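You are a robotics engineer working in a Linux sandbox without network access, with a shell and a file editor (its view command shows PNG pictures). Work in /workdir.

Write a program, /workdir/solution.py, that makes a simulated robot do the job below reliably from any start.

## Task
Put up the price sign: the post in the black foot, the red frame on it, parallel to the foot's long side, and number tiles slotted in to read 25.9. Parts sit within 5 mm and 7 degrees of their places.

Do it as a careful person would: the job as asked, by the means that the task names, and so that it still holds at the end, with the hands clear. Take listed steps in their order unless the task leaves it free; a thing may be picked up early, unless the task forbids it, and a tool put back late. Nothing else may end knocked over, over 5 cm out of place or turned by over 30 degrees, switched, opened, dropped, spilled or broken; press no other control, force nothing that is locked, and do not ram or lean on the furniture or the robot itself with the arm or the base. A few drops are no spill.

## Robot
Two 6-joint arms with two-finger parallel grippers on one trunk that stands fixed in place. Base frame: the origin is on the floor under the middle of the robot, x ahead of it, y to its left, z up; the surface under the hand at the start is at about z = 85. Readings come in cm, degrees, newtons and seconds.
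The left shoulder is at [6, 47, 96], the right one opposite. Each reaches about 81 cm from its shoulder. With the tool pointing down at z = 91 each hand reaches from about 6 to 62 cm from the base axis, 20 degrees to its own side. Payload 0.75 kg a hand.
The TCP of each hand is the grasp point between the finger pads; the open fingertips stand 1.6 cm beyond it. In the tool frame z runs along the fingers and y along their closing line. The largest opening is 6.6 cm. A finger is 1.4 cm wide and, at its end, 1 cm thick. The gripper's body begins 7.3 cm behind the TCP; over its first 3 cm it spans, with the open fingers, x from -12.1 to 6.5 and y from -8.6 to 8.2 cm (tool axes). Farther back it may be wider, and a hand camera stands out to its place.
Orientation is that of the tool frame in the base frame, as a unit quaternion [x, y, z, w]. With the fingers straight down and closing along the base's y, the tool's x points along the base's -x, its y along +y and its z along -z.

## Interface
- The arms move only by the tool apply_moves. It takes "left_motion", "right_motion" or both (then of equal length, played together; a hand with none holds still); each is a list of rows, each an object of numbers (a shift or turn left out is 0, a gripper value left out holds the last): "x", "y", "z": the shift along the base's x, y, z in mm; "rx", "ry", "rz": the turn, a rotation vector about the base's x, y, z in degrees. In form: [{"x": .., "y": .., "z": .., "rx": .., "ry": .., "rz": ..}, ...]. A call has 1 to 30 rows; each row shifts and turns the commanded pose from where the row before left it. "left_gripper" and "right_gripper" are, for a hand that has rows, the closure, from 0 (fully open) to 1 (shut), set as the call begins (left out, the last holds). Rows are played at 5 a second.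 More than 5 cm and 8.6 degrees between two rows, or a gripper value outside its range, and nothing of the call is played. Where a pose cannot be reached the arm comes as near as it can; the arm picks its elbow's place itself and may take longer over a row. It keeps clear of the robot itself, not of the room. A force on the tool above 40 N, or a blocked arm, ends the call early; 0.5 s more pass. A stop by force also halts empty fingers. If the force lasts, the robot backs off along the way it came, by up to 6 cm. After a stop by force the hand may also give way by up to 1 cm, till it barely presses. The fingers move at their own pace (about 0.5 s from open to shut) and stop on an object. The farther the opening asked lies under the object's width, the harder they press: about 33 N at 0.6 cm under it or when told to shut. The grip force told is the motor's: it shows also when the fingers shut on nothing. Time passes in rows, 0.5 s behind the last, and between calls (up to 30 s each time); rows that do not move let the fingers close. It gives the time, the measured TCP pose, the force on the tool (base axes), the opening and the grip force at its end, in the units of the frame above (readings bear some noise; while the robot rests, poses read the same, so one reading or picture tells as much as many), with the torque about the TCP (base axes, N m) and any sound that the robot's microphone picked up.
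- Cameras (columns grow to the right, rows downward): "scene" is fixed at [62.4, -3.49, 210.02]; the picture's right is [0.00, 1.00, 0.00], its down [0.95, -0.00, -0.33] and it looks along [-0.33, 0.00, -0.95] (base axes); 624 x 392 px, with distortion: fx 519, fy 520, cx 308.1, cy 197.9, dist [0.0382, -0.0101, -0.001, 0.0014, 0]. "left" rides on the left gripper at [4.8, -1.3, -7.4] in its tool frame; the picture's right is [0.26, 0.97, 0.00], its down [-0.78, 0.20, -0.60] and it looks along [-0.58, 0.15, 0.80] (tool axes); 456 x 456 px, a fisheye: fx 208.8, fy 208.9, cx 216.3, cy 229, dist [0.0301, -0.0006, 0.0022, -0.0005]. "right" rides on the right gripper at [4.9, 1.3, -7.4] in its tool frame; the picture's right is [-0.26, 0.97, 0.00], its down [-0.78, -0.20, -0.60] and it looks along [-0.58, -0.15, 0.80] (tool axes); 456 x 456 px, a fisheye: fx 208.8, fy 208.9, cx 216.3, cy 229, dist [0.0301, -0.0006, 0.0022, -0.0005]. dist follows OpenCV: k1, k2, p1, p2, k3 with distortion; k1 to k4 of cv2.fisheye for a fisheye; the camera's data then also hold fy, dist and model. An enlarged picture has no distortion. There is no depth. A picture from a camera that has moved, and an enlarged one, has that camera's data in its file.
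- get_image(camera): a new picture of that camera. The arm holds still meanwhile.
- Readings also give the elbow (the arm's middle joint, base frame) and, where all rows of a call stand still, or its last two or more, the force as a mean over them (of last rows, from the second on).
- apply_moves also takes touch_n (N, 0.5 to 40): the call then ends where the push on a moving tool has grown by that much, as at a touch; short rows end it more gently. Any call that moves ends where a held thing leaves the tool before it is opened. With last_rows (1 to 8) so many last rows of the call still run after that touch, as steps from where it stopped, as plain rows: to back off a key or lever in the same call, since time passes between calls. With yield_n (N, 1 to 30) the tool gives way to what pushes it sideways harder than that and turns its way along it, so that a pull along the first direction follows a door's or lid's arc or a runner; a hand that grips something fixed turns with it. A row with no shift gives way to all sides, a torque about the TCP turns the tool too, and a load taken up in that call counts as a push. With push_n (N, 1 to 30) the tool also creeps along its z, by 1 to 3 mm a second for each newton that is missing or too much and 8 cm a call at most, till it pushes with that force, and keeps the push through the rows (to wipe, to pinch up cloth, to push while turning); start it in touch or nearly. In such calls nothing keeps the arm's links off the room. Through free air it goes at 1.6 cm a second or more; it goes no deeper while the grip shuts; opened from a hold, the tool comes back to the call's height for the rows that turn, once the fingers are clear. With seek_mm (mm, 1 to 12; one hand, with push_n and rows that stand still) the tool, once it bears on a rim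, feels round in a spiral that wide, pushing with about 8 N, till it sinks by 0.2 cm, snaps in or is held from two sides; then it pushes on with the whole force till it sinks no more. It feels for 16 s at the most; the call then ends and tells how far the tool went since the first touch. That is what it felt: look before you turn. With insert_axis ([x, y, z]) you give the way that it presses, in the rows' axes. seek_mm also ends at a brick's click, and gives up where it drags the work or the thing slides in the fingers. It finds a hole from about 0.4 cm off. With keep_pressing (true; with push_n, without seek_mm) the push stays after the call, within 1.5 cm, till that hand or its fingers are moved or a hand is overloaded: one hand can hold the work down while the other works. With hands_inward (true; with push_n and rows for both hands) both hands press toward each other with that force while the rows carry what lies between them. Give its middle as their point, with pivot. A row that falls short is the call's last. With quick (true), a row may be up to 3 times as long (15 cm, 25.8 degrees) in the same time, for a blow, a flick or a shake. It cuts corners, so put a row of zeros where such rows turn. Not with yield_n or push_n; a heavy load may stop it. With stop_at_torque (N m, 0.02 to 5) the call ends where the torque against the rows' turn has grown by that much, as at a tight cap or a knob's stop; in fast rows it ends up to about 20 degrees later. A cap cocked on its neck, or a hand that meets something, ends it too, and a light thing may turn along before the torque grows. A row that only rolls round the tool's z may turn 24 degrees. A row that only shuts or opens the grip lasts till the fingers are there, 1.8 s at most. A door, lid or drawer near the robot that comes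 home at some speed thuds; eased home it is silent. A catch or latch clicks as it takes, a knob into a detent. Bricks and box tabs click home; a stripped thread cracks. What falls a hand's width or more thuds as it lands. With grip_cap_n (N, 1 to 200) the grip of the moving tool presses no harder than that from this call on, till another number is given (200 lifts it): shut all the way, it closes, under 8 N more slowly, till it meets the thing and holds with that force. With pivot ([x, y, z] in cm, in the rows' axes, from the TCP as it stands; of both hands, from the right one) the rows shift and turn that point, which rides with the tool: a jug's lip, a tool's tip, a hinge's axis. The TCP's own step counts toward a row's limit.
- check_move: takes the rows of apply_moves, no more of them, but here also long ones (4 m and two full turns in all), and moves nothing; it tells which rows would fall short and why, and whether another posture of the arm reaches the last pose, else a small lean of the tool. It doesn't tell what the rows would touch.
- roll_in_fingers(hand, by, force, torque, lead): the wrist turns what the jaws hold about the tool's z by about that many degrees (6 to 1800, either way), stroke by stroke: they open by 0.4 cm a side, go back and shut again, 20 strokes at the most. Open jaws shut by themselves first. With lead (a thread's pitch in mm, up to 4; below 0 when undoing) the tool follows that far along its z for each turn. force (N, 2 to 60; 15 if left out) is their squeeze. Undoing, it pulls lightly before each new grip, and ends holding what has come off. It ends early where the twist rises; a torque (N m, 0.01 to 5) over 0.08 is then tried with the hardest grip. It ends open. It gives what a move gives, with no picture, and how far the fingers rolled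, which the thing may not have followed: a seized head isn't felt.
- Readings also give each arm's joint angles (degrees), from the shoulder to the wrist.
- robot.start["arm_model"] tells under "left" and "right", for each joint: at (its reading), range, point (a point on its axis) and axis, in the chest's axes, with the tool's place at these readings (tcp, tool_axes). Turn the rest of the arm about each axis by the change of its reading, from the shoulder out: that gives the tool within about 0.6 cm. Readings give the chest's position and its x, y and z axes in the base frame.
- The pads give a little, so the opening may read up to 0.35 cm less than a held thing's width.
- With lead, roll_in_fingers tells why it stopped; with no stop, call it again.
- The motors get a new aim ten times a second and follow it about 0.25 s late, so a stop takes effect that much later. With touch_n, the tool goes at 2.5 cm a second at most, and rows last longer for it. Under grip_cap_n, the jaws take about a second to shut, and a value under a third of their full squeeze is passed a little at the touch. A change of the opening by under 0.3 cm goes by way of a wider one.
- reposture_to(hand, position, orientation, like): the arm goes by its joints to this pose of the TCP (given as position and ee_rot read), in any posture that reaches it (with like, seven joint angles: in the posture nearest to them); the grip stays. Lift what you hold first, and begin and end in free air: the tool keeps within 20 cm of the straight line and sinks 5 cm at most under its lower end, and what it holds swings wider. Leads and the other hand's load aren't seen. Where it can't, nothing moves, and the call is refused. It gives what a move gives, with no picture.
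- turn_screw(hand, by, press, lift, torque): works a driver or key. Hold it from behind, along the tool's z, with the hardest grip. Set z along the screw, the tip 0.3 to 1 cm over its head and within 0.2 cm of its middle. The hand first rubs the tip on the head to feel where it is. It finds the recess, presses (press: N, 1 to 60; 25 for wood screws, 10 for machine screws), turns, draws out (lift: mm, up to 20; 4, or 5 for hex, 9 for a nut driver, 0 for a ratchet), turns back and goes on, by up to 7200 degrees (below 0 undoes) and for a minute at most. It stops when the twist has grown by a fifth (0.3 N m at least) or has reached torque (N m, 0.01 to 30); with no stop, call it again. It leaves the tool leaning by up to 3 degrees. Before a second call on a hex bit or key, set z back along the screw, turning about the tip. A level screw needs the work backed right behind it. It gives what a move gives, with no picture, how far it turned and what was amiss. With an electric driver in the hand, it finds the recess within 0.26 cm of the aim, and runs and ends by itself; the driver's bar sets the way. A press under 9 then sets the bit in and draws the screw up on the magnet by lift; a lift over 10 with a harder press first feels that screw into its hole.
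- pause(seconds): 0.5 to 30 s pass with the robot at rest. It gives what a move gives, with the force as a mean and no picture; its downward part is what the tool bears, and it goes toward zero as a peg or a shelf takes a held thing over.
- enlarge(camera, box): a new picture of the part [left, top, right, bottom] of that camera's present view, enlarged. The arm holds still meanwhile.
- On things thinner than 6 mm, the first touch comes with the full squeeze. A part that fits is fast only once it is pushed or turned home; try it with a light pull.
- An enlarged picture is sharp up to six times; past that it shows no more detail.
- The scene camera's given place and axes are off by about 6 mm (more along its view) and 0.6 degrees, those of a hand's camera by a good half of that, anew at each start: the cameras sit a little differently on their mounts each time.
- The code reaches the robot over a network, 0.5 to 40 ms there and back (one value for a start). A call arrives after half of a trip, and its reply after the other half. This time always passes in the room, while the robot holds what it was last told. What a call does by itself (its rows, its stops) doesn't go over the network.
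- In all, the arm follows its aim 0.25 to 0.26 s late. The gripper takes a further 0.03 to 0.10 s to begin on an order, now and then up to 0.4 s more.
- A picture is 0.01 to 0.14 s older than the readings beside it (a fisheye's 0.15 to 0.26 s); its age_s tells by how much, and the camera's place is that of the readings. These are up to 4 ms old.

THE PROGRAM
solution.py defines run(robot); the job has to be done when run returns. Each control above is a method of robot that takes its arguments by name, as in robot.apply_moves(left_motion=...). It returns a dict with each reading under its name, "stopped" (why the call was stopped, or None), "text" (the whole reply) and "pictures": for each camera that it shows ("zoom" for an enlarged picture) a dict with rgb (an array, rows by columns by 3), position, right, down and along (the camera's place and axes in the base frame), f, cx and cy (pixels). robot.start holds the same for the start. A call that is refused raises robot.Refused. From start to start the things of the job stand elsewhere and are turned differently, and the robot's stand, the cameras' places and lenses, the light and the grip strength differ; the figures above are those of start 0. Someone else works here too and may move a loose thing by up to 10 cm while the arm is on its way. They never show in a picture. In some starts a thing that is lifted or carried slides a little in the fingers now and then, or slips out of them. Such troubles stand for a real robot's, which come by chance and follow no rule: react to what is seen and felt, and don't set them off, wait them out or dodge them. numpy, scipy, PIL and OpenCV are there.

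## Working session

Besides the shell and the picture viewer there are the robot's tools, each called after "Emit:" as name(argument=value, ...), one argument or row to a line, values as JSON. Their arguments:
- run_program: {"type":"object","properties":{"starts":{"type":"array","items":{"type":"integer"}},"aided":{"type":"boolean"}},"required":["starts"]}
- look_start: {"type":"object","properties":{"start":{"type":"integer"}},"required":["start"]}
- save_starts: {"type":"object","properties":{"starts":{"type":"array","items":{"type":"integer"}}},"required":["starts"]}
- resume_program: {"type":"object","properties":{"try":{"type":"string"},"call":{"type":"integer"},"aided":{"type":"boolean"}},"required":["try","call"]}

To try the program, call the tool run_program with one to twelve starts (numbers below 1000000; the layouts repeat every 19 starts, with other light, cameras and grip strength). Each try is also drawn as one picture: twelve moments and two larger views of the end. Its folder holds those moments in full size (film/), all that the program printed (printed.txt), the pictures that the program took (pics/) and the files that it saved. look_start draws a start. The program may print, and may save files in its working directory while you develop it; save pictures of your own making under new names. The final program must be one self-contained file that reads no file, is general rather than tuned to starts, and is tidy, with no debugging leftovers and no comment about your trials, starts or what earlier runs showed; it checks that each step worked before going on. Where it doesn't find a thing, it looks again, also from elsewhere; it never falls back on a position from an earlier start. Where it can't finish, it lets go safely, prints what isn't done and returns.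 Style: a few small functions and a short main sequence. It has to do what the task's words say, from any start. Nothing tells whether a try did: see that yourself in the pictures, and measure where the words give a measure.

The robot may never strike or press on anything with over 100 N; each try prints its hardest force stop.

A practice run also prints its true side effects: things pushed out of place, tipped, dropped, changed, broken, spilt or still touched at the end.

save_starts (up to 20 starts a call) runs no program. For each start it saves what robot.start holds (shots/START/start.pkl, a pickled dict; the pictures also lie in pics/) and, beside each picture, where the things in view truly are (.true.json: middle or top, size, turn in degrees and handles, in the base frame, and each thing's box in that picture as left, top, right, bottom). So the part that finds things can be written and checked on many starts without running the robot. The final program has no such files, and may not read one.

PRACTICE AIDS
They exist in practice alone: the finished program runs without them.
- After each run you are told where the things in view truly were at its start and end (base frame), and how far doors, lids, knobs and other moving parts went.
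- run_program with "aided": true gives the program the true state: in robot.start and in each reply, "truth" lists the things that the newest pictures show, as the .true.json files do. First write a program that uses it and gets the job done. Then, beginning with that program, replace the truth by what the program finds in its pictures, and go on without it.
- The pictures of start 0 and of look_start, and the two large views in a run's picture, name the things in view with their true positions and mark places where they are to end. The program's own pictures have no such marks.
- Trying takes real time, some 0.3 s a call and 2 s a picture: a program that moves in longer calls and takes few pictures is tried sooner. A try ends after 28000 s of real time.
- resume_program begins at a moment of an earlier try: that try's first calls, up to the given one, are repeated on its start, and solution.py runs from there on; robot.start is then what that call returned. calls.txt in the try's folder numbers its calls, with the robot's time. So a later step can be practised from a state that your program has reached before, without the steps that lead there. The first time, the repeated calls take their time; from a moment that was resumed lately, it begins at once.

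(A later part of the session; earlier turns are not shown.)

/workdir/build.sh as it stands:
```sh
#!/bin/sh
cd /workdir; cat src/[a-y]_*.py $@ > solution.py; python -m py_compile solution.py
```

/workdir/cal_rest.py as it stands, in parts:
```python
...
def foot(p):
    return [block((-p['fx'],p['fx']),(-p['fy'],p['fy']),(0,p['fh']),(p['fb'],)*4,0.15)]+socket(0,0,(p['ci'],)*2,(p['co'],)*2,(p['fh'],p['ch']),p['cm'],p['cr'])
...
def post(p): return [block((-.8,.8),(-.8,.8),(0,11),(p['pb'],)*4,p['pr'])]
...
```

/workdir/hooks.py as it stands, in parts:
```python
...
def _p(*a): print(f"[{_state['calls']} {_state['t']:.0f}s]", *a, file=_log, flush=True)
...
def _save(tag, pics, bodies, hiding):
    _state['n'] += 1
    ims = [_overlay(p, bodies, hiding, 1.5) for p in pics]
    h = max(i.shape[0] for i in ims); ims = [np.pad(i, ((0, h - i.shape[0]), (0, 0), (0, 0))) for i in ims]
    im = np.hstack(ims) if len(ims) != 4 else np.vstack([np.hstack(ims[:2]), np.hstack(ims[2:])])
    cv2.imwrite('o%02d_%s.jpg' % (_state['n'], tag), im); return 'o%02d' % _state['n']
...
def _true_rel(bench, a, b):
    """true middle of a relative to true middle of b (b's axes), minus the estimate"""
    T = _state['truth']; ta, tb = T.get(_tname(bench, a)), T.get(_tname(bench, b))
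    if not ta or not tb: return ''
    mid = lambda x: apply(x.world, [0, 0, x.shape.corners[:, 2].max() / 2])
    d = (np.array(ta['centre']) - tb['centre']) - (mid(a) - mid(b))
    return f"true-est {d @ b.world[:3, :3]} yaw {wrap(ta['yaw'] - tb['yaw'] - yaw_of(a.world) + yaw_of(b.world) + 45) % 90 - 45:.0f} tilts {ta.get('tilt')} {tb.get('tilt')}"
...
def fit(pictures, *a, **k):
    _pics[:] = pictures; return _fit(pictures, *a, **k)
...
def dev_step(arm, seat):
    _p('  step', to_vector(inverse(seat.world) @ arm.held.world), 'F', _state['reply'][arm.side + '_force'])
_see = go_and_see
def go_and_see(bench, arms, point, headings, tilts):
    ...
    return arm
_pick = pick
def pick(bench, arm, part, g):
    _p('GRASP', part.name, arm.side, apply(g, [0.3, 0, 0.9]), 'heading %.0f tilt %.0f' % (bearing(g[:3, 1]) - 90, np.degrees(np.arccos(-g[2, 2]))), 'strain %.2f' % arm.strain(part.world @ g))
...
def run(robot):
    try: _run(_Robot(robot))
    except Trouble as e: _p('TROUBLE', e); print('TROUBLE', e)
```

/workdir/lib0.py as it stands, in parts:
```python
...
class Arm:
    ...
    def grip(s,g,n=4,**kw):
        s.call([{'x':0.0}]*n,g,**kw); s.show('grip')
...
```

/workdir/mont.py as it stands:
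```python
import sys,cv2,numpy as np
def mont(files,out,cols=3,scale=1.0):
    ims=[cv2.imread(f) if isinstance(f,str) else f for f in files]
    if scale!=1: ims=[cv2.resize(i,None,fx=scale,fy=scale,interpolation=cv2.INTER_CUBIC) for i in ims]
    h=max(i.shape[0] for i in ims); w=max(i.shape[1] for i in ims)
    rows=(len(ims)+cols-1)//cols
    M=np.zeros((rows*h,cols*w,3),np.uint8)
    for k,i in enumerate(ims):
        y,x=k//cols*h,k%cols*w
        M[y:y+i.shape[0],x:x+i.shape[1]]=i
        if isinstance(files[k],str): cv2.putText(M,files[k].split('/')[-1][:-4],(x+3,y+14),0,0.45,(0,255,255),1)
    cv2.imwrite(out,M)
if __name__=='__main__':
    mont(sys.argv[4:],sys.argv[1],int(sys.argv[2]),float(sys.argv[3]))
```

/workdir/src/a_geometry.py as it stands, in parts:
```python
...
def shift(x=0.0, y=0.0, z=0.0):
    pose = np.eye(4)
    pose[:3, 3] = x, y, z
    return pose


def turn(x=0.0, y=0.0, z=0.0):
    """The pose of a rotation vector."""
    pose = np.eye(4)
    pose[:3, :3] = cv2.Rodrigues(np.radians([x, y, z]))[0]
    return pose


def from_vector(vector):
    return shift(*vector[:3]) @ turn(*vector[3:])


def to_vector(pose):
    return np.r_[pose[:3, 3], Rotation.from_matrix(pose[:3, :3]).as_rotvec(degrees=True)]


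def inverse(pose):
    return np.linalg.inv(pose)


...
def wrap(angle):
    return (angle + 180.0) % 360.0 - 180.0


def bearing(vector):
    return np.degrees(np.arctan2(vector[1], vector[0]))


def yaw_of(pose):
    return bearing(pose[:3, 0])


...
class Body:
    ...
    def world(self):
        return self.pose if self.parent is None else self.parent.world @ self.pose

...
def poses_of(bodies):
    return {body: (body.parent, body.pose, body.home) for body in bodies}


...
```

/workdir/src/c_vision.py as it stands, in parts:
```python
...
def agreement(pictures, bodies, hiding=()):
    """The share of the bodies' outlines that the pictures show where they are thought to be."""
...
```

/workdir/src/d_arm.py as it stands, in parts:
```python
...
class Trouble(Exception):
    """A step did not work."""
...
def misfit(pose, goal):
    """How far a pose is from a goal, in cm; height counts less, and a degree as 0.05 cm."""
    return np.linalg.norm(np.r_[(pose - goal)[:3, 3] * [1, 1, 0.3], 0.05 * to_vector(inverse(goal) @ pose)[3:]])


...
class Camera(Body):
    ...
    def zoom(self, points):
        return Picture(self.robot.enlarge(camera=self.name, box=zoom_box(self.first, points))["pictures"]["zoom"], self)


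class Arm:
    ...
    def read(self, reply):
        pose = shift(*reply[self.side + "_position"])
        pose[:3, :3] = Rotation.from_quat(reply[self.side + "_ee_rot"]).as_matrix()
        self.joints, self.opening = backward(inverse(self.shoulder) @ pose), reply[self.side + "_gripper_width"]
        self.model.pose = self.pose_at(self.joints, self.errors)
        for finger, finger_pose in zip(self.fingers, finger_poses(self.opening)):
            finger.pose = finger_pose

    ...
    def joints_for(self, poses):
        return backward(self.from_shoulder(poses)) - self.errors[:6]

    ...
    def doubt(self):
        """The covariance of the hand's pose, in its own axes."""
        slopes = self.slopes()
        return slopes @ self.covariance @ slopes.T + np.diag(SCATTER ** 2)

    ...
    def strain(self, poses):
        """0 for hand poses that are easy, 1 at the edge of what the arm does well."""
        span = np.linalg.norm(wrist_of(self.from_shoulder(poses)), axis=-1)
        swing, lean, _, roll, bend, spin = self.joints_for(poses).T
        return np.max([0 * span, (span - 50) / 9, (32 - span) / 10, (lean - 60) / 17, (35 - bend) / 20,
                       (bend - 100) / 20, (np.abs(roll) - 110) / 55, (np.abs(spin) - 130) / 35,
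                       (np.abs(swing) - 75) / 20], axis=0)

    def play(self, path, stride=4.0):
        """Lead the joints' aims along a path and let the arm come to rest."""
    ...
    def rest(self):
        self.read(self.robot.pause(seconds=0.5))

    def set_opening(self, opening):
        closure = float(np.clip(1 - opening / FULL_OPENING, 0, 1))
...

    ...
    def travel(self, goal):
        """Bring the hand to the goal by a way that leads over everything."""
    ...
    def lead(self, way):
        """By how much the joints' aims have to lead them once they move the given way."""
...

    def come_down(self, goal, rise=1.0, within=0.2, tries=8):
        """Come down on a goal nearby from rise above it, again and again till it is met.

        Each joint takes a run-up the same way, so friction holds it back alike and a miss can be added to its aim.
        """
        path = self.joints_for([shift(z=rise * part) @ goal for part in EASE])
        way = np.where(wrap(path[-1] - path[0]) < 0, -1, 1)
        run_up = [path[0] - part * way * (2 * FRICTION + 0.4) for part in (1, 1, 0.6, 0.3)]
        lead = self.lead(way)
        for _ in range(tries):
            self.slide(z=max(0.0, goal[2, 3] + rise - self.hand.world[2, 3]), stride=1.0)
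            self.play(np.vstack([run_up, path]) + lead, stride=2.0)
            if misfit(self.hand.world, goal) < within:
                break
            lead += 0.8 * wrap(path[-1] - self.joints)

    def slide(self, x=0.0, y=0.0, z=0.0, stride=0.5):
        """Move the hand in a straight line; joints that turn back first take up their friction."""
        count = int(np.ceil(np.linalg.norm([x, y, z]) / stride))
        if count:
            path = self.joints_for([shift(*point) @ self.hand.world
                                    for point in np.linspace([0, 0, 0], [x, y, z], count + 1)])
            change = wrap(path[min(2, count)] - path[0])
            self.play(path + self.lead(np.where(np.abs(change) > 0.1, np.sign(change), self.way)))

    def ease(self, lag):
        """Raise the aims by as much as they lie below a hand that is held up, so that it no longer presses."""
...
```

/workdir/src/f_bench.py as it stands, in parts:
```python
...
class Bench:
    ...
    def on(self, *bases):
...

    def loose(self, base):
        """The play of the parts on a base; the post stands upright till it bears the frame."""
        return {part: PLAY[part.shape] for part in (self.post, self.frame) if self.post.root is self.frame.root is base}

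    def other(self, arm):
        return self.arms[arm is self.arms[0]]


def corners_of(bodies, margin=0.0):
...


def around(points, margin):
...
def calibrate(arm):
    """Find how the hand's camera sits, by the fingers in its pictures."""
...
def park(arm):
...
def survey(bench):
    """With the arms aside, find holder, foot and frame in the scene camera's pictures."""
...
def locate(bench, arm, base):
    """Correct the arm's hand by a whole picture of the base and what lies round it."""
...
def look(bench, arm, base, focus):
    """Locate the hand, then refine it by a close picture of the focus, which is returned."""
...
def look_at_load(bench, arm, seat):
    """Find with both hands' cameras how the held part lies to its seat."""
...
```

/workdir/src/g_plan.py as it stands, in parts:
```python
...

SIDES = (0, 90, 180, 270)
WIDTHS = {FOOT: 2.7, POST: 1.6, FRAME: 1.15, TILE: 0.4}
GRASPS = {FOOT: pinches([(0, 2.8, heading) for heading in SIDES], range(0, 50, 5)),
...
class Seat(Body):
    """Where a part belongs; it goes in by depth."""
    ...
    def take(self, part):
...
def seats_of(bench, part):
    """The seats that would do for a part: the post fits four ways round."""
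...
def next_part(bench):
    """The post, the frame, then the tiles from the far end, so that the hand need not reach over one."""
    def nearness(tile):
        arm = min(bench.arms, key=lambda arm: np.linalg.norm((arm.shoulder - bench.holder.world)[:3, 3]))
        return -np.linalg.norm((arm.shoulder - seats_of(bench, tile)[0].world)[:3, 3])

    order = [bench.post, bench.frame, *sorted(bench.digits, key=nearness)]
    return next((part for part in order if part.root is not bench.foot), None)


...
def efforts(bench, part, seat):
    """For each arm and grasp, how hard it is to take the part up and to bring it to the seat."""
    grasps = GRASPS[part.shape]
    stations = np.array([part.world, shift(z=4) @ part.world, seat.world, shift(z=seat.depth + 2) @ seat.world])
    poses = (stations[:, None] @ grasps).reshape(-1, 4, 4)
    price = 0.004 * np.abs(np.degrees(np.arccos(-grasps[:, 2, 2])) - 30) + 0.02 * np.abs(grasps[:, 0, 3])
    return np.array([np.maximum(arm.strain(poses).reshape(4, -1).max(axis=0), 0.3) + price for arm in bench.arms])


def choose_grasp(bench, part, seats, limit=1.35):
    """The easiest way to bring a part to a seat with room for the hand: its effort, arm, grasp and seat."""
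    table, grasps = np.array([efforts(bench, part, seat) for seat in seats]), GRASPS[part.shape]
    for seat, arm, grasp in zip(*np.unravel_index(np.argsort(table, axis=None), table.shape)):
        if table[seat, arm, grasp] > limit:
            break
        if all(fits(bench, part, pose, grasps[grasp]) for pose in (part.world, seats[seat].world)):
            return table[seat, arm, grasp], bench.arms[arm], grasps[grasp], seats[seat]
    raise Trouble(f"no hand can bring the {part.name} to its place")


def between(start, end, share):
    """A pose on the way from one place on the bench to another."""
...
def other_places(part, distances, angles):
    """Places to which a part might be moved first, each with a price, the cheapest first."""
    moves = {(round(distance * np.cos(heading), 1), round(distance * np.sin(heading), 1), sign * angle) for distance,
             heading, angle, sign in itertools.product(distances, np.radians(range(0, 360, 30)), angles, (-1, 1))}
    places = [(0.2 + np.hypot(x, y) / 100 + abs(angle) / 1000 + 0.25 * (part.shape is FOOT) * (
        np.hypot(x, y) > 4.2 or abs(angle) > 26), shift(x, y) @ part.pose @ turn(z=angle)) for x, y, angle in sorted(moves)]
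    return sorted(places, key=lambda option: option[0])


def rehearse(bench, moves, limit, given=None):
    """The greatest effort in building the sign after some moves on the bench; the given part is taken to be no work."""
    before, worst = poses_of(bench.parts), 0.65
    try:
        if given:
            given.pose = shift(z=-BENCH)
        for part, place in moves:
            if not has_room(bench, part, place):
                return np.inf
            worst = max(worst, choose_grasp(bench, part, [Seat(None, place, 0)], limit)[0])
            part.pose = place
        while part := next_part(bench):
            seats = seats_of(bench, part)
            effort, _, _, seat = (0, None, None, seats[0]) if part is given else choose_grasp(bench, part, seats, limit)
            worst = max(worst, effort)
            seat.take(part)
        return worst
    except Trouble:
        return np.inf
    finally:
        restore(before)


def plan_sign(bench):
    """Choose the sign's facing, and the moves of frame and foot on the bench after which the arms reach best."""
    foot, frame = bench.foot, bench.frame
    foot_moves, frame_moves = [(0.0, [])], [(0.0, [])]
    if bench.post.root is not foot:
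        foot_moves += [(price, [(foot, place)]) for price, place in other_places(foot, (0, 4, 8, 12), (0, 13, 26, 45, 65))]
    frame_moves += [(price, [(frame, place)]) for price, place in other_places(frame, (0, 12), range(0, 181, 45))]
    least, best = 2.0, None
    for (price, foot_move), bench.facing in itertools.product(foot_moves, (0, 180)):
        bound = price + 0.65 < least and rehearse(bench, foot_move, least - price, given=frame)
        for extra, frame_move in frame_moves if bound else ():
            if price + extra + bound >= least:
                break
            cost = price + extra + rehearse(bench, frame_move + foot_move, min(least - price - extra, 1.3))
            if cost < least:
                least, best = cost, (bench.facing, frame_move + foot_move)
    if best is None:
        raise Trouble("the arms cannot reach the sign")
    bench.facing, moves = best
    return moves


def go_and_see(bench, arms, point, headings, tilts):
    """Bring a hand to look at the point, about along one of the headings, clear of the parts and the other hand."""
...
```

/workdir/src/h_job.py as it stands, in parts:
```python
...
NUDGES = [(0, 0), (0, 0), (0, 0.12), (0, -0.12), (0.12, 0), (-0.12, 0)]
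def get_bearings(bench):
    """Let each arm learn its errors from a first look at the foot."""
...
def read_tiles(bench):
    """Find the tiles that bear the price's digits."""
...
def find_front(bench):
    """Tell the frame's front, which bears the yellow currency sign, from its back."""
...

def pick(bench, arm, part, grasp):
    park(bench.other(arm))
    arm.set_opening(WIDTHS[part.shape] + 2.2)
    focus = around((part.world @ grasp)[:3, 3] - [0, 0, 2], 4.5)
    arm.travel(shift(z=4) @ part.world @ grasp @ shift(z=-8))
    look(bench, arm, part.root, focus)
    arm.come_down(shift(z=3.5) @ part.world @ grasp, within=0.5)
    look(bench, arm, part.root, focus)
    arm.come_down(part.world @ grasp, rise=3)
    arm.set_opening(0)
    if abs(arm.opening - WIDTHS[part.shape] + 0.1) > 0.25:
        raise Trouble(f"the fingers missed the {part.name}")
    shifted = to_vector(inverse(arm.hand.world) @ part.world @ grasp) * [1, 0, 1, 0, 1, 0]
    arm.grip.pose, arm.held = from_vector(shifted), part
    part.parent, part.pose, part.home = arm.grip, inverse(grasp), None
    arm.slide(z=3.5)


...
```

```bash
cd /workdir && cat t6.py && cat devlib.py | head -60 && ls runs/023* && head -c 1500 runs/023*/printed.txt; cat test_settle.py | head -40
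```

```text
from devlib import *
class FakeRobot:
    def __init__(s,i): s.start=pickle.load(open(f'/workdir/shots/{i}/start.pkl','rb'))
def fake_bench(i):
    b=Bench(FakeRobot(i)); T=truth(i)
    b.foot.pose,b.frame.pose,b.holder.pose=T['sign foot'],T['price frame'],T['sign post']@shift(9.9,0,-0.6)
    x=corners_of(b.parts)[:,0]; bb=[[0,-45],[0,[28,31,34,19,29,24,39,24,39,39,34,28,24,40,40,35,30,34,33][i%19]]]; dx=10*(i%19 in (8,11,12,14,15,16)); b.bare=np.array([23.5+dx,bb[0][1]]),np.array([50.3+dx,bb[1][1]]); b.digits=[b.tiles[k] for k in (2,3,5)]
    return b
def show(b,place):
    out=[]
    for p,pl in place:
        e,a,g,s=choose_grasp(b,p,[Seat(None,pl,0)]); out.append('MOVE %s %s %d %s %.2f'%(p.name,(pl-p.pose)[:2,3].round().astype(int).tolist(),round(yaw_of(inverse(p.pose)@pl)),a.side[0],e)); p.pose=pl
    while p:=next_part(b):
        e,a,g,s=choose_grasp(b,p,seats_of(b,p)); s.take(p)
        out.append('%s %s %.2f x%.0f h%.0f t%.0f'%(p.name if p not in b.digits else '259'[b.digits.index(p)],a.side[0],e,apply(g,[.3,0,.9])[0],wrap(bearing(g[:3,1])-90),np.degrees(np.arccos(-g[2,2]))))
    return ' | '.join(out)
if __name__=='__main__':
  for i in map(int,sys.argv[1:]) if sys.argv[1:] else range(19):
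    b=fake_bench(i); t=time.time(); f=b.foot.pose
    try: place=plan_sign(b)
    except Trouble as e: print(i,e); continue
    print(i,'%.0fs'%(time.time()-t),b.facing,'y%d'%b.bare[1][1],show(b,place))
import json,glob,pickle,sys,time,os
exec(''.join(open(f).read() for f in sorted(glob.glob('/workdir/src/[a-y]_*.py'))))
np.set_printoptions(precision=2,suppress=True,linewidth=170)
from mont import mont
def loadpic(path):
    d=json.load(open(path+'.json')); d['rgb']=cv2.imread(path+'.png')[...,::-1].copy(); return d
def truth(i):
    t={x['name']:x for x in json.load(open(f'/workdir/shots/{i}/pics/000_scene.true.json'))['things']}
    return {n:shift(*x['centre'][:2],x['foot_top_z'][0])@turn(z=x['yaw']) for n,x in t.items() if 'yaw' in x and 'foot_top_z' in x}
def overlay(pic,bodies,hiding=(),scale=2,gamma=0.6):
    im=(255*(pic.rgb[...,::-1]/255.)**gamma).astype(np.uint8)
    im=cv2.resize(im,None,fx=scale,fy=scale,interpolation=cv2.INTER_CUBIC)
    e=Edges(pic,list(bodies),hiding)
    found,st=nearest_peaks(e.evidence(0.6),np.zeros(len(e.owner)),3.0)
    for p,f,s in zip(e.start,found,st):
        c=(0,255,0) if abs(f)<2.5 and s>0.2 else (255,0,255)
        cv2.circle(im,tuple(np.rint(((p+0.5)*scale-0.5)*16).astype(int)),14,c,-1,cv2.LINE_AA,4)
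    return im
SHOTS=[*range(19),19,20,33,35,38,57,1000,1001]
calls.txt
film
film.png
printed.txt
solution.py
start [38.77, -1.14, 88.89] [-1.0, 1.3, 4.7] [0.06, 0.11, 0.05] 2.8 None
up [38.65, -0.86, 88.9] [0.6, -1.4, -6.0] [-0.38, -0.25, -0.03] 2.8 None
up [38.38, -0.47, 88.99] [-0.5, -0.3, -11.4] [-0.36, -0.1, 0.04] 2.8 None
up [38.31, -0.27, 89.47] [-1.2, -0.9, -15.1] [-0.15, -0.09, 0.02] 2.8 None
up [38.35, -0.29, 90.3] [3.8, -6.3, -17.5] [-0.12, -0.1, 0.01] 2.8 None
up fast [38.66, -0.82, 94.43] [11.4, -18.7, -20.6] [-0.12, -0.12, 0.03] 2.8 None
up fast [39.05, -1.43, 101.33] [8.1, -13.0, -15.5] [-0.15, -0.09, 0.05] 2.8 None
down [38.93, -1.32, 97.22] [19.7, -30.3, -12.5] [0.14, 0.11, -0.04] 2.8 None
down [38.68, -0.92, 93.69] [16.7, -26.8, -15.5] [0.13, 0.09, -0.05] 2.8 None
down [38.54, -0.63, 91.17] [9.2, -14.1, -12.9] [0.14, 0.1, -0.03] 2.8 None
down [38.46, -0.57, 89.45] [1.1, -0.1, -6.2] [0.16, 0.12, 0.0] 2.8 None
def run(robot):
    np.set_printoptions(precision=2,suppress=True,linewidth=170,floatmode='fixed',sign=' ')
    L,R=Arm(robot,'left'),Arm(robot,'right')
    L.travel(shift(25,47,115)@tool(0,0))
    A=R
    for base in (shift(36,-2,109)@tool(85,45),shift(44,-4,109)@tool(20,50)):
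        A.travel(base); print(A.side)
        aim=A.joints(base); way=np.where(wrap(A.joints(shift(z=-1)@base)-aim)<0,-1,1)
        for name,parts in (('fast',[1,1,1,.75,.5,.25,0]),('slow',[1,1,1,*np.linspace(1,0,16)]),('ease',[1,1,1,.6,.36,.22,.13,.08,.05,.03,.015,0,0,0]),
                           ('dither',[.7*(-1)**(k//2)*(1-k/26) for k in range(26)]+[0]),('step',[1,1,1,0,0,0])):
            P=[];Q=[]
            for t in range(7):
                A.play([A.pose_at(aim-p*way*RUN_UP) for p in parts])
                P.append(apply(A.reading.pose,[0,0,4])); Q.append(A.joints(A.reading.pose))
            print(name,np.std(P,axis=0,ddof=1),np.std(Q,axis=0,ddof=1),np.mean(P,axis=0))
```

```bash
cd /workdir && sed -n 275,290p runs/022_start0/calls.txt | cut -c1-260; ls runs/022_start0/pics | sed -n 200,215p; cat runs/022_start0/pics/$(ls runs/022_start0/pics | grep -v true | grep json | sed -n 100p)
```

```text
275 486.4 s apply_moves
276 488.2 s apply_moves
277 492.1 s apply_moves
278 493.8 s apply_moves
279 497.7 s apply_moves
280 499.5 s apply_moves
281 503.4 s apply_moves
282 504.4 s pause
283 504.4 s get_image
284 505.0 s get_image
285 505.7 s enlarge
286 505.7 s enlarge
287 509.4 s apply_moves
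288 513.4 s apply_moves
289 514.4 s pause
290 514.4 s get_image
274_zoom.png
275_zoom.json
275_zoom.png
280_left.json
280_left.png
281_right.json
281_right.png
282_zoom.json
282_zoom.png
283_zoom.json
283_zoom.png
289_left.json
289_left.png
290_right.json
290_right.png
291_zoom.json
{"position": [32.38, -8.01, 114.82], "right": [-0.9645, 0.1868, 0.1868], "down": [0.2277, 0.2301, 0.9461], "along": [0.1337, 0.9551, -0.2644], "f": 372.0, "cx": 263.6, "cy": 440.4, "age_s": 0.213}
```

```bash
cd /workdir && python - <<'E'
import json,glob,os,numpy as np
fs=sorted(f for f in glob.glob('runs/022_start0/pics/*.json') if 'true' not in f)
L=[(os.path.basename(f)[:-5],json.load(open(f))) for f in fs]
D=[]
for i,(n,d) in enumerate(L):
    if 'zoom' in n:
        c=[(np.linalg.norm(np.subtract(d['position'],e['position'])),m) for m,e in L[max(0,i-3):i] if 'zoom' not in m]
        if c: D.append(min(c)[0])
print(np.round(D,2))
E
```

```text
[0.01 0.   0.   0.   0.   0.02 0.01 0.01 0.01 0.01 0.01 0.01 0.01 0.01
 0.02 0.01 0.02 0.01 0.01 0.   0.   0.   0.   0.02 0.01 0.03 0.02 0.02
 0.02 0.01 0.01 0.01 0.02 0.01 0.01 0.02 0.01 0.03 0.01 0.01 0.01 0.
 0.   0.   0.01 0.01 0.01 0.02 0.01 0.01 0.01 0.   0.   0.   0.01 0.01
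 0.01 0.   0.01 0.   0.01 0.   0.01 0.   0.01 0.   0.01 0.   0.01 0.01
 0.01 0.01 0.01 0.01 0.01 0.01 0.01 0.   0.01 0.   0.01 0.  ]
```

```bash
cd /workdir && cp -r src old/src2 && python - <<'E'
import re
p='src/g_plan.py'; s=open(p).read()
s=s.replace('''    return np.array([np.maximum(arm.strain(poses).reshape(4, -1).max(axis=0), 0.3) + price for arm in bench.arms])''',
'''    strains = np.array([arm.strain(poses).reshape(len(stations), -1).max(axis=0) for arm in bench.arms])
    return (np.maximum(strains, 0.3) + price) ** 4''')
s=s.replace('def choose_grasp(bench, part, seats, limit=1.35):','def choose_grasp(bench, part, seats, limit=4.0):')
s=s.replace('''    places = [(0.2 + np.hypot(x, y) / 100 + abs(angle) / 1000 + 0.25 * (part.shape is FOOT) * (
        np.hypot(x, y) > 4.2 or abs(angle) > 26), shift(x, y) @ part.pose @ turn(z=angle)) for x, y, angle in sorted(moves)]''',
'''    weight = 3 if part.shape is FOOT else 1
    places = [(0.45 + weight * (np.hypot(x, y) / 100 + abs(angle) / 800), shift(x, y) @ part.pose @ turn(z=angle))
              for x, y, angle in sorted(moves)]''')
s=s.replace("before, worst = poses_of(bench.parts), 0.65","before, worst = poses_of(bench.parts), EASY")
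s=s.replace('SIDES = (0, 90, 180, 270)','SIDES = (0, 90, 180, 270)\nEASY, TOO_HARD = 0.25, 3.0')
s=s.replace("other_places(foot, (0, 4, 8, 12), (0, 13, 26, 45, 65))","other_places(foot, (0, 4, 8, 12), (0, 13, 26, 45, 65, 85))")
s=s.replace("range(0, 181, 45)","range(0, 181, 30)")
s=s.replace("least, best = 2.0, None","least, best = 1.5 * TOO_HARD, None")
s=s.replace("bound = price + 0.65 < least and rehearse(bench, foot_move, least - price, given=frame)","bound = price + EASY < least and rehearse(bench, foot_move, min(least - price, TOO_HARD), given=frame)")
s=s.replace("min(least - price - extra, 1.3)","min(least - price - extra, TOO_HARD)")
open(p,'w').write(s)
E
sed -i 's/a.side\[0\],e))/a.side[0],e**.25))/; s/a.side\[0\],e,apply/a.side[0],e**.25,apply/' t6.py; timeout 560 python t6.py
```

```text
0 0s 180 y28 post r 0.32 x0 h90 t35 | frame l 0.33 x-1 h0 t30 | 2 r 0.47 x1 h-180 t50 | 5 r 0.45 x1 h-180 t40 | 9 r 0.34 x1 h-180 t35
1 3s 180 y31 MOVE foot [0, 0] 26 l 0.30 | post r 0.30 x0 h90 t30 | frame l 0.55 x-7 h0 t55 | 2 r 0.57 x1 h-180 t45 | 5 r 0.37 x1 h-180 t40 | 9 r 0.32 x1 h-180 t30
2 1s 180 y34 post r 0.32 x0 h90 t35 | frame l 0.52 x-7 h0 t30 | 2 r 0.61 x1 h-180 t50 | 5 r 0.59 x1 h-180 t40 | 9 r 0.36 x1 h-180 t40
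3 1s 180 y19 post r 0.30 x0 h90 t30 | frame r 0.41 x-1 h0 t50 | 9 r 0.36 x-1 h0 t40 | 5 r 0.32 x-1 h0 t30 | 2 r 0.32 x-1 h0 t30
4 10s 0 y29 MOVE foot [0, 0] -65 r 0.30 | post r 0.32 x0 h90 t35 | frame l 0.35 x-1 h0 t35 | 2 r 0.59 x1 h-180 t50 | 5 r 0.59 x1 h-180 t40 | 9 r 0.36 x1 h-180 t40
5 0s 0 y24 post r 0.30 x0 h90 t30 | frame r 0.51 x4 h-180 t45 | 2 r 0.70 x1 h-180 t50 | 5 r 0.78 x1 h-180 t40 | 9 r 0.66 x1 h-180 t50
6 12s 180 y39 MOVE foot [-7, -4] 13 l 0.30 | post r 0.30 x0 h90 t30 | frame l 0.71 x-7 h-180 t0 | 2 r 0.74 x1 h-180 t40 | 5 r 0.37 x1 h-180 t40 | 9 r 0.50 x1 h-180 t25
7 8s 0 y24 MOVE foot [0, 0] -65 l 0.30 | post r 0.32 x0 h90 t35 | frame r 0.38 x4 h-180 t30 | 2 r 0.46 x1 h-180 t50 | 5 r 0.43 x1 h-180 t40 | 9 r 0.34 x1 h-180 t35
8 40s 180 y39 MOVE frame [-6, 10] 30 l 0.32 | MOVE foot [-7, -4] 0 l 0.30 | post r 0.34 x0 h90 t40 | frame l 0.62 x-1 h0 t30 | 2 r 0.67 x1 h-180 t50 | 5 r 0.63 x1 h-180 t40 | 9 r 0.36 x1 h-180 t40
9 1s 0 y39 MOVE foot [0, 0] -26 l 0.30 | post r 0.34 x0 h90 t40 | frame r 0.42 x4 h-180 t40 | 2 r 0.71 x1 h-180 t50 | 5 r 0.65 x1 h-180 t40 | 9 r 0.38 x1 h-180 t35
10 10s 180 y34 MOVE foot [0, 0] -65 l 0.30 | post r 0.32 x0 h90 t35 | frame l 0.39 x-1 h0 t40 | 2 r 0.56 x1 h-180 t50 | 5 r 0.53 x1 h-180 t40 | 9 r 0.34 x1 h-180 t35
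11 29s 180 y28 MOVE frame [0, 0] 60 l 0.32 | post r 0.32 x0 h90 t35 | frame r 0.60 x8 h-180 t60 | 2 r 0.86 x1 h-180 t50 | 5 r 0.88 x1 h-180 t40 | 9 r 0.53 x1 h-180 t50
12 0s 0 y24 post r 0.30 x0 h90 t30 | frame r 0.84 x8 h-180 t65 | 2 r 0.38 x1 h-180 t45 | 5 r 0.34 x1 h-180 t35 | 9 r 0.32 x1 h-180 t30
13 10s 0 y40 MOVE foot [-4, 0] 65 l 0.30 | post r 0.32 x0 h90 t35 | frame l 0.61 x-1 h0 t30 | 2 r 0.51 x1 h-180 t50 | 5 r 0.45 x1 h-180 t40 | 9 r 0.34 x1 h-180 t35
14 21s 180 y40 MOVE frame [0, 12] 0 l 0.32 | MOVE foot [-10, -6] -85 l 0.30 | post r 0.35 x0 h-180 t40 | frame l 0.50 x-1 h0 t45 | 2 r 0.70 x1 h-180 t50 | 5 r 0.64 x1 h-180 t40 | 9 r 0.36 x1 h-180 t40
15 18s 180 y35 MOVE foot [-4, 0] -85 l 0.41 | post r 0.32 x0 h90 t35 | frame l 0.41 x-1 h0 t50 | 2 r 0.56 x1 h-180 t50 | 5 r 0.52 x1 h-180 t40 | 9 r 0.34 x1 h-180 t35
16 29s 180 y30 MOVE foot [-7, -4] 45 r 0.41 | post r 0.32 x0 h90 t35 | frame l 0.60 x-7 h0 t65 | 2 r 0.52 x1 h-180 t50 | 5 r 0.49 x1 h-180 t40 | 9 r 0.34 x1 h-180 t35
17 10s 180 y34 MOVE foot [-7, -4] 0 r 0.30 | post r 0.30 x0 h90 t30 | frame l 0.60 x4 h-180 t50 | 2 r 0.57 x1 h-180 t50 | 5 r 0.66 x1 h-180 t40 | 9 r 0.60 x1 h-180 t45
18 3s 0 y33 MOVE foot [-2, -4] 0 l 0.30 | post r 0.30 x0 h90 t30 | frame l 0.67 x4 h-180 t65 | 2 r 0.60 x1 h-180 t50 | 5 r 0.65 x1 h-180 t40 | 9 r 0.43 x1 h-180 t45
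```

```bash
cd /workdir && python - <<'E'
p='src/d_arm.py'; s=open(p).read()
s=s.replace('''            if misfit(self.hand.world, goal) < within:
                break
''','''            if misfit(self.hand.world, goal) < within:
                break
            if (self.hand.world - goal)[2, 3] > 1.5:
                raise Trouble(f"something is in the way of the {self.side} hand")
''')
s=s.replace('''    def slide(self, x=0.0, y=0.0, z=0.0, stride=0.5):
        """Move the hand in a straight line; joints that turn back first take up their friction."""
        count = int(np.ceil(np.linalg.norm([x, y, z]) / stride))
        if count:
            path = self.joints_for([shift(*point) @ self.hand.world
                                    for point in np.linspace([0, 0, 0], [x, y, z], count + 1)])
            change = wrap(path[min(2, count)] - path[0])
            self.play(path + self.lead(np.where(np.abs(change) > 0.1, np.sign(change), self.way)))
''','''    def follow(self, poses):
        """Lead the hand from where it is through the poses; joints that turn back first take up their friction."""
        path = self.joints_for([self.hand.world, *poses])
        change = wrap(path[:3][-1] - path[0])
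        self.play(path + self.lead(np.where(np.abs(change) > 0.1, np.sign(change), self.way)))

    def lift(self, height, stride=0.5):
        """Move the hand straight up, or down."""
        count = int(np.ceil(abs(height) / stride))
        if count:
            self.follow([shift(z=height * (k + 1) / count) @ self.hand.world for k in range(count)])
''')
s=s.replace("self.slide(z=max(0.0, goal[2, 3] + rise - self.hand.world[2, 3]), stride=1.0)","self.lift(max(0.0, goal[2, 3] + rise - self.hand.world[2, 3]), stride=1.0)")
open(p,'w').write(s)

p='src/g_plan.py'; s=open(p).read()
s=s.replace("if part.root is not bench.foot), None)","if not bench.in_place(part)), None)")
open(p,'w').write(s)

p='src/f_bench.py'; s=open(p).read()
s=s.replace('''    def loose(self, base):''','''    def in_place(self, part):
        return part.root is self.foot and part.home is not None

    def loose(self, base):''')
open(p,'w').write(s)

p='src/h_job.py'; s=open(p).read()
i=s.index('def pick(')
s=s[:i]+'''def take_hold(bench, arm, part, grasp):
    park(bench.other(arm))
    arm.set_opening(WIDTHS[part.shape] + 2.2)
    focus = around((part.world @ grasp)[:3, 3] - [0, 0, 2], 4.5)
    arm.travel(shift(z=4) @ part.world @ grasp @ shift(z=-8))
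    look(bench, arm, part.root, focus)
    arm.come_down(shift(z=3.5) @ part.world @ grasp, within=0.5)
    look(bench, arm, part.root, focus)
    arm.come_down(part.world @ grasp, rise=3)
    arm.set_opening(0)
    if abs(arm.opening - WIDTHS[part.shape] + 0.1) > 0.25:
        arm.set_opening(WIDTHS[part.shape] + 2.2)
        raise Trouble(f"the fingers missed the {part.name}")
    arm.grip.pose = arm.grip.home = from_vector(to_vector(inverse(arm.hand.world) @ part.world @ grasp) * [1, 0, 1, 0, 1, 0])
    arm.held, part.parent, part.pose, part.home = part, arm.grip, inverse(grasp), None


def release(arm, seat):
    part, arm.held = arm.held, None
    arm.set_opening(WIDTHS[part.shape] + (1.5 if seat.parent else 3))
    seat.take(part)
    arm.lift(3.5)


def hand_for(arm, pose):
    """The pose of the hand that brings what it holds to the given pose."""
    return pose @ inverse(arm.held.world) @ arm.hand.world


def press_home(arm, seat):
    """Lower the held part till it is pressed on its seat or on whatever stops it, then take the pressure off.

    Returns how far the part has stayed above the seat.
    """
    def height():
        return (arm.held.world - seat.world)[2, 3]

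    lag = 0.0
    while lag < 0.9 and height() + lag > -0.45:
        start = height()
        step = min(start + lag + 0.5, 1.2)
        arm.lift(-step, stride=0.25)
        lag += step - start + height()
        dev_step(arm, seat)
    left = height()
    arm.ease(lag)
    return left


def insert(bench, arm, seat):
    """Put the held part into its seat while the other hand's camera watches from the side."""
    def above(height):
        return seat.world @ shift(z=seat.depth + height)

    arm.travel(hand_for(arm, above(3.5)))
    heading = bearing(arm.hand.world[:3, 1]) - 90
    go_and_see(bench, [bench.other(arm)], above(1)[:3, 3], [heading + 90, heading - 90], [50, 60, 40])
    look_at_load(bench, arm, seat)
    for nudge in NUDGES:
        for height in (2.0, 0.7, 0.7):
            arm.come_down(hand_for(arm, above(height)), rise=2, within=0.25)
            before = inverse(seat.world) @ arm.held.world
            look_at_load(bench, arm, seat)
            if height < 1 and misfit(inverse(seat.world) @ arm.held.world, before) < 0.25:
                break
        arm.come_down(hand_for(arm, above(0.45) @ shift(*nudge)), rise=2, within=0.08)
        if press_home(arm, seat) < 0.7:
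            return release(arm, seat)
        arm.lift((above(2) - arm.held.world)[2, 3])
    raise Trouble(f"the {arm.held.name} does not go in")


def set_down(arm, seat):
    """Stand the held part on the bench."""
    arm.travel(hand_for(arm, shift(z=3) @ seat.world))
    arm.come_down(hand_for(arm, shift(z=1) @ seat.world), within=0.3)
    press_home(arm, seat)
    release(arm, seat)


def drag(arm, seat):
    """Slide the held part over the bench, bearing some of its weight."""
    start = arm.held.world
    try:
        arm.follow([hand_for(arm, shift(z=0.4) @ between(start, seat.world, share)) for share in np.linspace(0, 1, 28)])
        dev_step(arm, seat)
    finally:
        release(arm, seat)


def transfer(bench, part, seats):
    _, arm, grasp, seat = choose_grasp(bench, part, seats)
    take_hold(bench, arm, part, grasp)
    if part is bench.foot:
        return drag(arm, seat)
    arm.lift(3.5)
    if seat.parent is None:
        return set_down(arm, seat)
    insert(bench, arm, seat)
    confirm(bench, arm, part)


def confirm(bench, arm, part):
    """See with both hands' cameras that the part sits where it belongs."""
    watcher, bodies = bench.other(arm), bench.on(bench.foot)
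    arm.rest()
    pictures = [locate(bench, hand, bench.foot) for hand in (arm, watcher)]
    pictures += [hand.camera.zoom(corners_of([part], 1.5)) for hand in (arm, watcher)]
    free = {arm.hand: arm.doubt(), watcher.hand: watcher.doubt(), **bench.loose(bench.foot)}
    fit(pictures, bodies, free, bench.bodies, search=False)
    dev_confirm(bench, part, pictures)


def arrange(bench):
    """Move frame and foot on the bench till the arms can build the sign."""
    for _ in range(4):
        moves = plan_sign(bench)
        if not moves:
            return
        for part, place in moves:
            transfer(bench, part, [Seat(None, place, 0)])
            survey(bench)


def work(bench):
    survey(bench)
    if not bench.digits:
        get_bearings(bench)
        find_front(bench)
        read_tiles(bench)
    if not bench.in_place(bench.frame):
        arrange(bench)
    while part := next_part(bench):
        transfer(bench, part, seats_of(bench, part))
    for arm in bench.arms:
        park(arm)


def run(robot):
    bench = Bench(robot)
    for arm in bench.arms:
        calibrate(arm)
    work(bench)
'''
open(p,'w').write(s)

p='hooks.py'; s=open(p).read()
s=s.replace("_pick = pick\ndef pick(","_pick = take_hold\ndef take_hold(")
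s=s.replace("_see = go_and_see","""def dev_confirm(bench, part, pics):
    bodies = bench.on(bench.foot)
    _p('confirm', part.name, _save('confirm', pics, bodies, bench.bodies), ' '.join('%.2f/%.2f' % (agreement([p], bodies, bench.bodies), agreement([p], [part], bench.bodies)) for p in pics), _true_rel(bench, part, part.parent), 'lean', to_vector(inverse(bench.foot.world) @ bench.post.world)[3:5].round(0) if 0 else '')
_plan = plan_sign
def plan_sign(bench):
    t = _time.process_time(); moves = _plan(bench)
    _p('PLAN', bench.facing, [(p.name, (pl - p.pose)[:2, 3].round().tolist(), round(yaw_of(inverse(p.pose) @ pl))) for p, pl in moves], '%.0fs' % (_time.process_time() - t)); return moves
_see = go_and_see""")
s=s.replace("    except Trouble as e: _p('TROUBLE', e); print('TROUBLE', e)","    except Trouble as e: _p('TROUBLE', e); print('TROUBLE', e)\n    _p('END')")
open(p,'w').write(s)
E
./build.sh hooks.py
```

```text
(no output)
```

Emit:
run_program(
  starts=[4,14,1,2],
  aided=true,
)

```text
start 4: the program ran to its end; ended at 294 s after 143 calls; force stops 0; side effects: sign frame is still touched; picture: runs/024_start4/film.png
truly, at the start (base frame, cm): sign foot middle [36.1, 0.0, 86.9], turned -17.0 degrees; sign post middle [30.7, -15.5, 91.1], turned -63.0 degrees; price frame middle [36.2, 19.2, 88.8], turned 19.0 degrees; number two tile middle [36.3, -32.8, 88.9], turned -63.0 degrees; number five tile middle [35.7, -19.3, 88.9], turned -63.0 degrees; number nine tile middle [41.3, -30.3, 88.9], turned -63.0 degrees; number eight tile middle [30.7, -21.8, 88.9], turned -63.0 degrees; number one tile middle [33.5, -27.3, 88.9], turned -63.0 degrees; number four tile middle [38.5, -24.8, 88.9], turned -63.0 degrees; tile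 holder middle [35.1, -24.3, 86.2], turned -63.0 degrees; power switch middle [52.7, 20.5, 90.0], turned to 10.0 degrees (shut -10.0, open 10.0); clear key middle [57.5, 18.0, 89.9], slid to -0.0 (shut 0.0, open 0.3); print key middle [57.5, 23.0, 89.9], slid to -0.0 (shut 0.0, open 0.3); left bench drawer middle [42.2, -21.2, 69.1], slid to 0.0 (shut 0.0, open 38.0); right-foot cream plush mule middle [67.0, -17.6, 88.8], turned -87.0 degrees
truly, at the end (base frame, cm): sign foot middle [34.4, -0.7, 86.9], turned -4.0 degrees; sign post middle [34.4, -0.7, 91.7], turned -4.0 degrees; price frame middle [26.5, 6.1, 113.3], turned -135.0 degrees; number two tile middle [36.3, -32.9, 88.9], turned -63.0 degrees; number five tile middle [35.7, -19.3, 88.9], turned -63.0 degrees; number nine tile middle [41.3, -30.3, 88.9], turned -63.0 degrees; number eight tile middle [30.7, -21.8, 88.9], turned -63.0 degrees; number one tile middle [33.5, -27.3, 88.9], turned -63.0 degrees; number four tile middle [38.5, -24.8, 88.9], turned -63.0 degrees; tile holder middle [35.1, -24.3, 86.2], turned -63.0 degrees; power switch middle [52.7, 20.5, 90.0], turned to 10.0 degrees (shut -10.0, open 10.0); clear key middle [57.5, 18.0, 89.9], slid to -0.0 (shut 0.0, open 0.3)
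truly, parts that move: power switch turns from -10 (shut) to 10 (open) degrees: 10 at the start, 10 to 10 on the way, 10 at the end; clear key slides from 0 (shut) to 3 (open) mm: -0 at the start, -0 to -0 on the way, -0 at the end; print key slides from 0 (shut) to 3 (open) mm: -0 at the start, -0 to -0 on the way, -0 at the end; left bench drawer slides from 0 (shut) to 380 (open) mm: 0 at the start, 0 to 0 on the way, 0 at the end; printer lid turns from 0 (shut) to 105 (open) degrees: -0 at the start, -0 to -0 on the way, -0 at the end
TROUBLE something is in the way of the left hand

start 14: the program ran to its end; ended at 11 s after 9 calls; force stops 0; side effects: none; picture: runs/024_start14/film.png
truly, at the start (base frame, cm): sign foot middle [49.1, 10.0, 86.9], turned 154.0 degrees; sign post middle [47.4, -5.3, 91.1], turned -105.0 degrees; price frame middle [37.6, 11.6, 88.8], turned 86.0 degrees; number two tile middle [39.9, -21.9, 88.9], turned -105.0 degrees; number five tile middle [48.6, -11.4, 88.9], turned -105.0 degrees; number nine tile middle [45.3, -23.4, 88.9], turned -105.0 degrees; number eight tile middle [43.2, -9.9, 88.9], turned -105.0 degrees; number one tile middle [41.6, -15.9, 88.9], turned -105.0 degrees; number four tile middle [47.0, -17.4, 88.9], turned -105.0 degrees; tile holder middle [44.8, -14.7, 86.2], turned -105.0 degrees; power switch middle [62.7, 30.5, 90.0], turned to 10.0 degrees (shut -10.0, open 10.0); clear key middle [67.5, 28.0, 89.9], slid to -0.0 (shut 0.0, open 0.3); print key middle [67.5, 33.0, 89.9], slid to -0.0 (shut 0.0, open 0.3)
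truly, at the end (base frame, cm): sign foot middle [49.1, 10.0, 86.9], turned 154.0 degrees; sign post middle [47.4, -5.3, 91.1], turned -105.0 degrees; price frame middle [37.6, 11.6, 88.8], turned 86.0 degrees; number two tile middle [39.9, -21.9, 88.9], turned -105.0 degrees; number five tile middle [48.6, -11.4, 88.9], turned -105.0 degrees; number nine tile middle [45.3, -23.4, 88.9], turned -105.0 degrees; number one tile middle [41.6, -15.9, 88.9], turned -105.0 degrees
truly, parts that move: power switch turns from -10 (shut) to 10 (open) degrees: 10 at the start, 10 to 10 on the way, 10 at the end; clear key slides from 0 (shut) to 3 (open) mm: -0 at the start, -0 to -0 on the way, -0 at the end; print key slides from 0 (shut) to 3 (open) mm: -0 at the start, -0 to -0 on the way, -0 at the end
TROUBLE the foot is not found

start 1: the program ran to its end; ended at 670 s after 336 calls; force stops 0; side effects: none; picture: runs/024_start1/film.png
truly, at the start (base frame, cm): sign foot middle [39.3, -0.8, 86.9], turned 47.0 degrees; sign post middle [31.0, -16.5, 91.1], turned -85.0 degrees; price frame middle [39.1, 18.7, 88.8], turned -80.0 degrees; number two tile middle [29.6, -34.7, 88.9], turned -85.0 degrees; number five tile middle [34.2, -21.9, 88.9], turned -85.0 degrees; number nine tile middle [35.2, -34.2, 88.9], turned -85.0 degrees; number eight tile middle [28.6, -22.3, 88.9], turned -85.0 degrees; number four tile middle [34.7, -28.0, 88.9], turned -85.0 degrees; number one tile middle [29.1, -28.5, 88.9], turned -85.0 degrees; tile holder middle [31.8, -26.3, 86.2], turned -85.0 degrees; power switch middle [52.7, 20.5, 90.0], turned to 10.0 degrees (shut -10.0, open 10.0); clear key middle [57.5, 18.0, 89.9], slid to -0.0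 (shut 0.0, open 0.3); print key middle [57.5, 23.0, 89.9], slid to -0.0 (shut 0.0, open 0.3); right-foot cream plush mule middle [67.0, -17.6, 88.8], turned -87.0 degrees; left bench drawer middle [42.2, -21.2, 69.1], slid to 0.0 (shut 0.0, open 38.0); left-foot cream plush mule middle [67.0, -29.9, 88.7], turned -93.0 degrees
truly, at the end (base frame, cm): sign foot middle [39.0, -0.3, 86.9], turned 74.0 degrees; sign post middle [39.0, -0.3, 91.7], turned -16.0 degrees; price frame middle [39.0, -0.3, 98.6], turned -106.0 degrees; number two tile middle [39.9, 2.8, 101.1], turned -106.0 degrees; number five tile middle [38.6, -1.4, 101.1], turned -106.0 degrees; number nine tile middle [37.2, -6.3, 101.1], turned -106.0 degrees; number one tile middle [29.1, -28.5, 88.9], turned -85.0 degrees; number four tile middle [34.7, -28.0, 88.9], turned -85.0 degrees; number eight tile middle [28.6, -22.3, 88.9], turned -85.0 degrees; tile holder middle [31.7, -26.3, 86.2], turned -85.0 degrees
truly, parts that move: power switch turns from -10 (shut) to 10 (open) degrees: 10 at the start, 10 to 10 on the way, 10 at the end; clear key slides from 0 (shut) to 3 (open) mm: -0 at the start, -0 to -0 on the way, -0 at the end; print key slides from 0 (shut) to 3 (open) mm: -0 at the start, -0 to -0 on the way, -0 at the end; left bench drawer slides from 0 (shut) to 380 (open) mm: 0 at the start, 0 to 0 on the way, 0 at the end; printer lid turns from 0 (shut) to 105 (open) degrees: -0 at the start, -0 to -0 on the way, -0 at the end

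start 2: the program ran to its end; ended at 659 s after 367 calls; force stops 0; side effects: sign is still touched; picture: runs/024_start2/film.png
truly, at the start (base frame, cm): sign foot middle [38.8, 0.5, 86.9], turned 86.0 degrees; sign post middle [36.9, -15.0, 91.1], turned -82.0 degrees; price frame middle [39.4, 22.1, 88.8], turned -47.0 degrees; number two tile middle [36.7, -33.2, 88.9], turned -82.0 degrees; number five tile middle [40.5, -20.1, 88.9], turned -82.0 degrees; number nine tile middle [42.2, -32.4, 88.9], turned -82.0 degrees; number eight tile middle [34.9, -20.9, 88.9], turned -82.0 degrees; number one tile middle [35.8, -27.1, 88.9], turned -82.0 degrees; power switch middle [52.7, 25.5, 90.0], turned to 10.0 degrees (shut -10.0, open 10.0); number four tile middle [41.4, -26.3, 88.9], turned -82.0 degrees; tile holder middle [38.3, -24.7, 86.2], turned -82.0 degrees; clear key middle [57.5, 23.0, 89.9], slid to -0.0 (shut 0.0, open 0.3); print key middle [57.5, 28.0, 89.9], slid to -0.0 (shut 0.0, open 0.3); price station middle [66.5, 16.5, 95.7], turned -90.0 degrees; left bench drawer middle [42.2, -16.2, 69.1], slid to 0.0 (shut 0.0, open 38.0); right-foot cream plush mule middle [67.0, -12.6, 88.8], turned -87.0 degrees
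truly, at the end (base frame, cm): sign foot middle [38.8, 0.5, 86.9], turned 86.0 degrees; sign post middle [38.8, 0.5, 91.7], turned -3.0 degrees; price frame middle [38.8, 0.5, 98.6], turned -93.0 degrees; number two tile middle [38.9, 3.8, 101.1], turned -93.0 degrees; number five tile middle [38.7, -2.3, 107.3], turned -93.0 degrees; number nine tile middle [42.3, -32.4, 88.9], turned -81.0 degrees; number eight tile middle [34.9, -21.0, 88.9], turned -81.0 degrees; number four tile middle [41.3, -26.3, 88.9], turned -81.0 degrees; number one tile middle [35.8, -27.1, 88.9], turned -81.0 degrees; tile holder middle [38.3, -24.7, 86.2], turned -81.0 degrees; right-foot cream plush mule middle [67.0, -12.6, 88.8], turned -87.0 degrees; power switch middle [52.7, 25.5, 90.0], turned to 10.0 degrees (shut -10.0, open 10.0); clear key middle [57.5, 23.0, 89.9], slid to -0.0 (shut 0.0, open 0.3); price station middle [66.5, 16.5, 95.7], turned -90.0 degrees; print key middle [57.5, 28.0, 89.9], slid to -0.0 (shut 0.0, open 0.3); left-foot cream plush mule middle [67.0, -24.9, 88.7], turned -93.0 degrees
truly, parts that move: power switch turns from -10 (shut) to 10 (open) degrees: 10 at the start, 10 to 10 on the way, 10 at the end; clear key slides from 0 (shut) to 3 (open) mm: -0 at the start, -0 to -0 on the way, -0 at the end; print key slides from 0 (shut) to 3 (open) mm: -0 at the start, -0 to -0 on the way, -0 at the end; left bench drawer slides from 0 (shut) to 380 (open) mm: 0 at the start, 0 to 0 on the way, 0 at the end; printer lid turns from 0 (shut) to 105 (open) degrees: -0 at the start, -0 to -0 on the way, -0 at the end
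TROUBLE the tile does not go in
```

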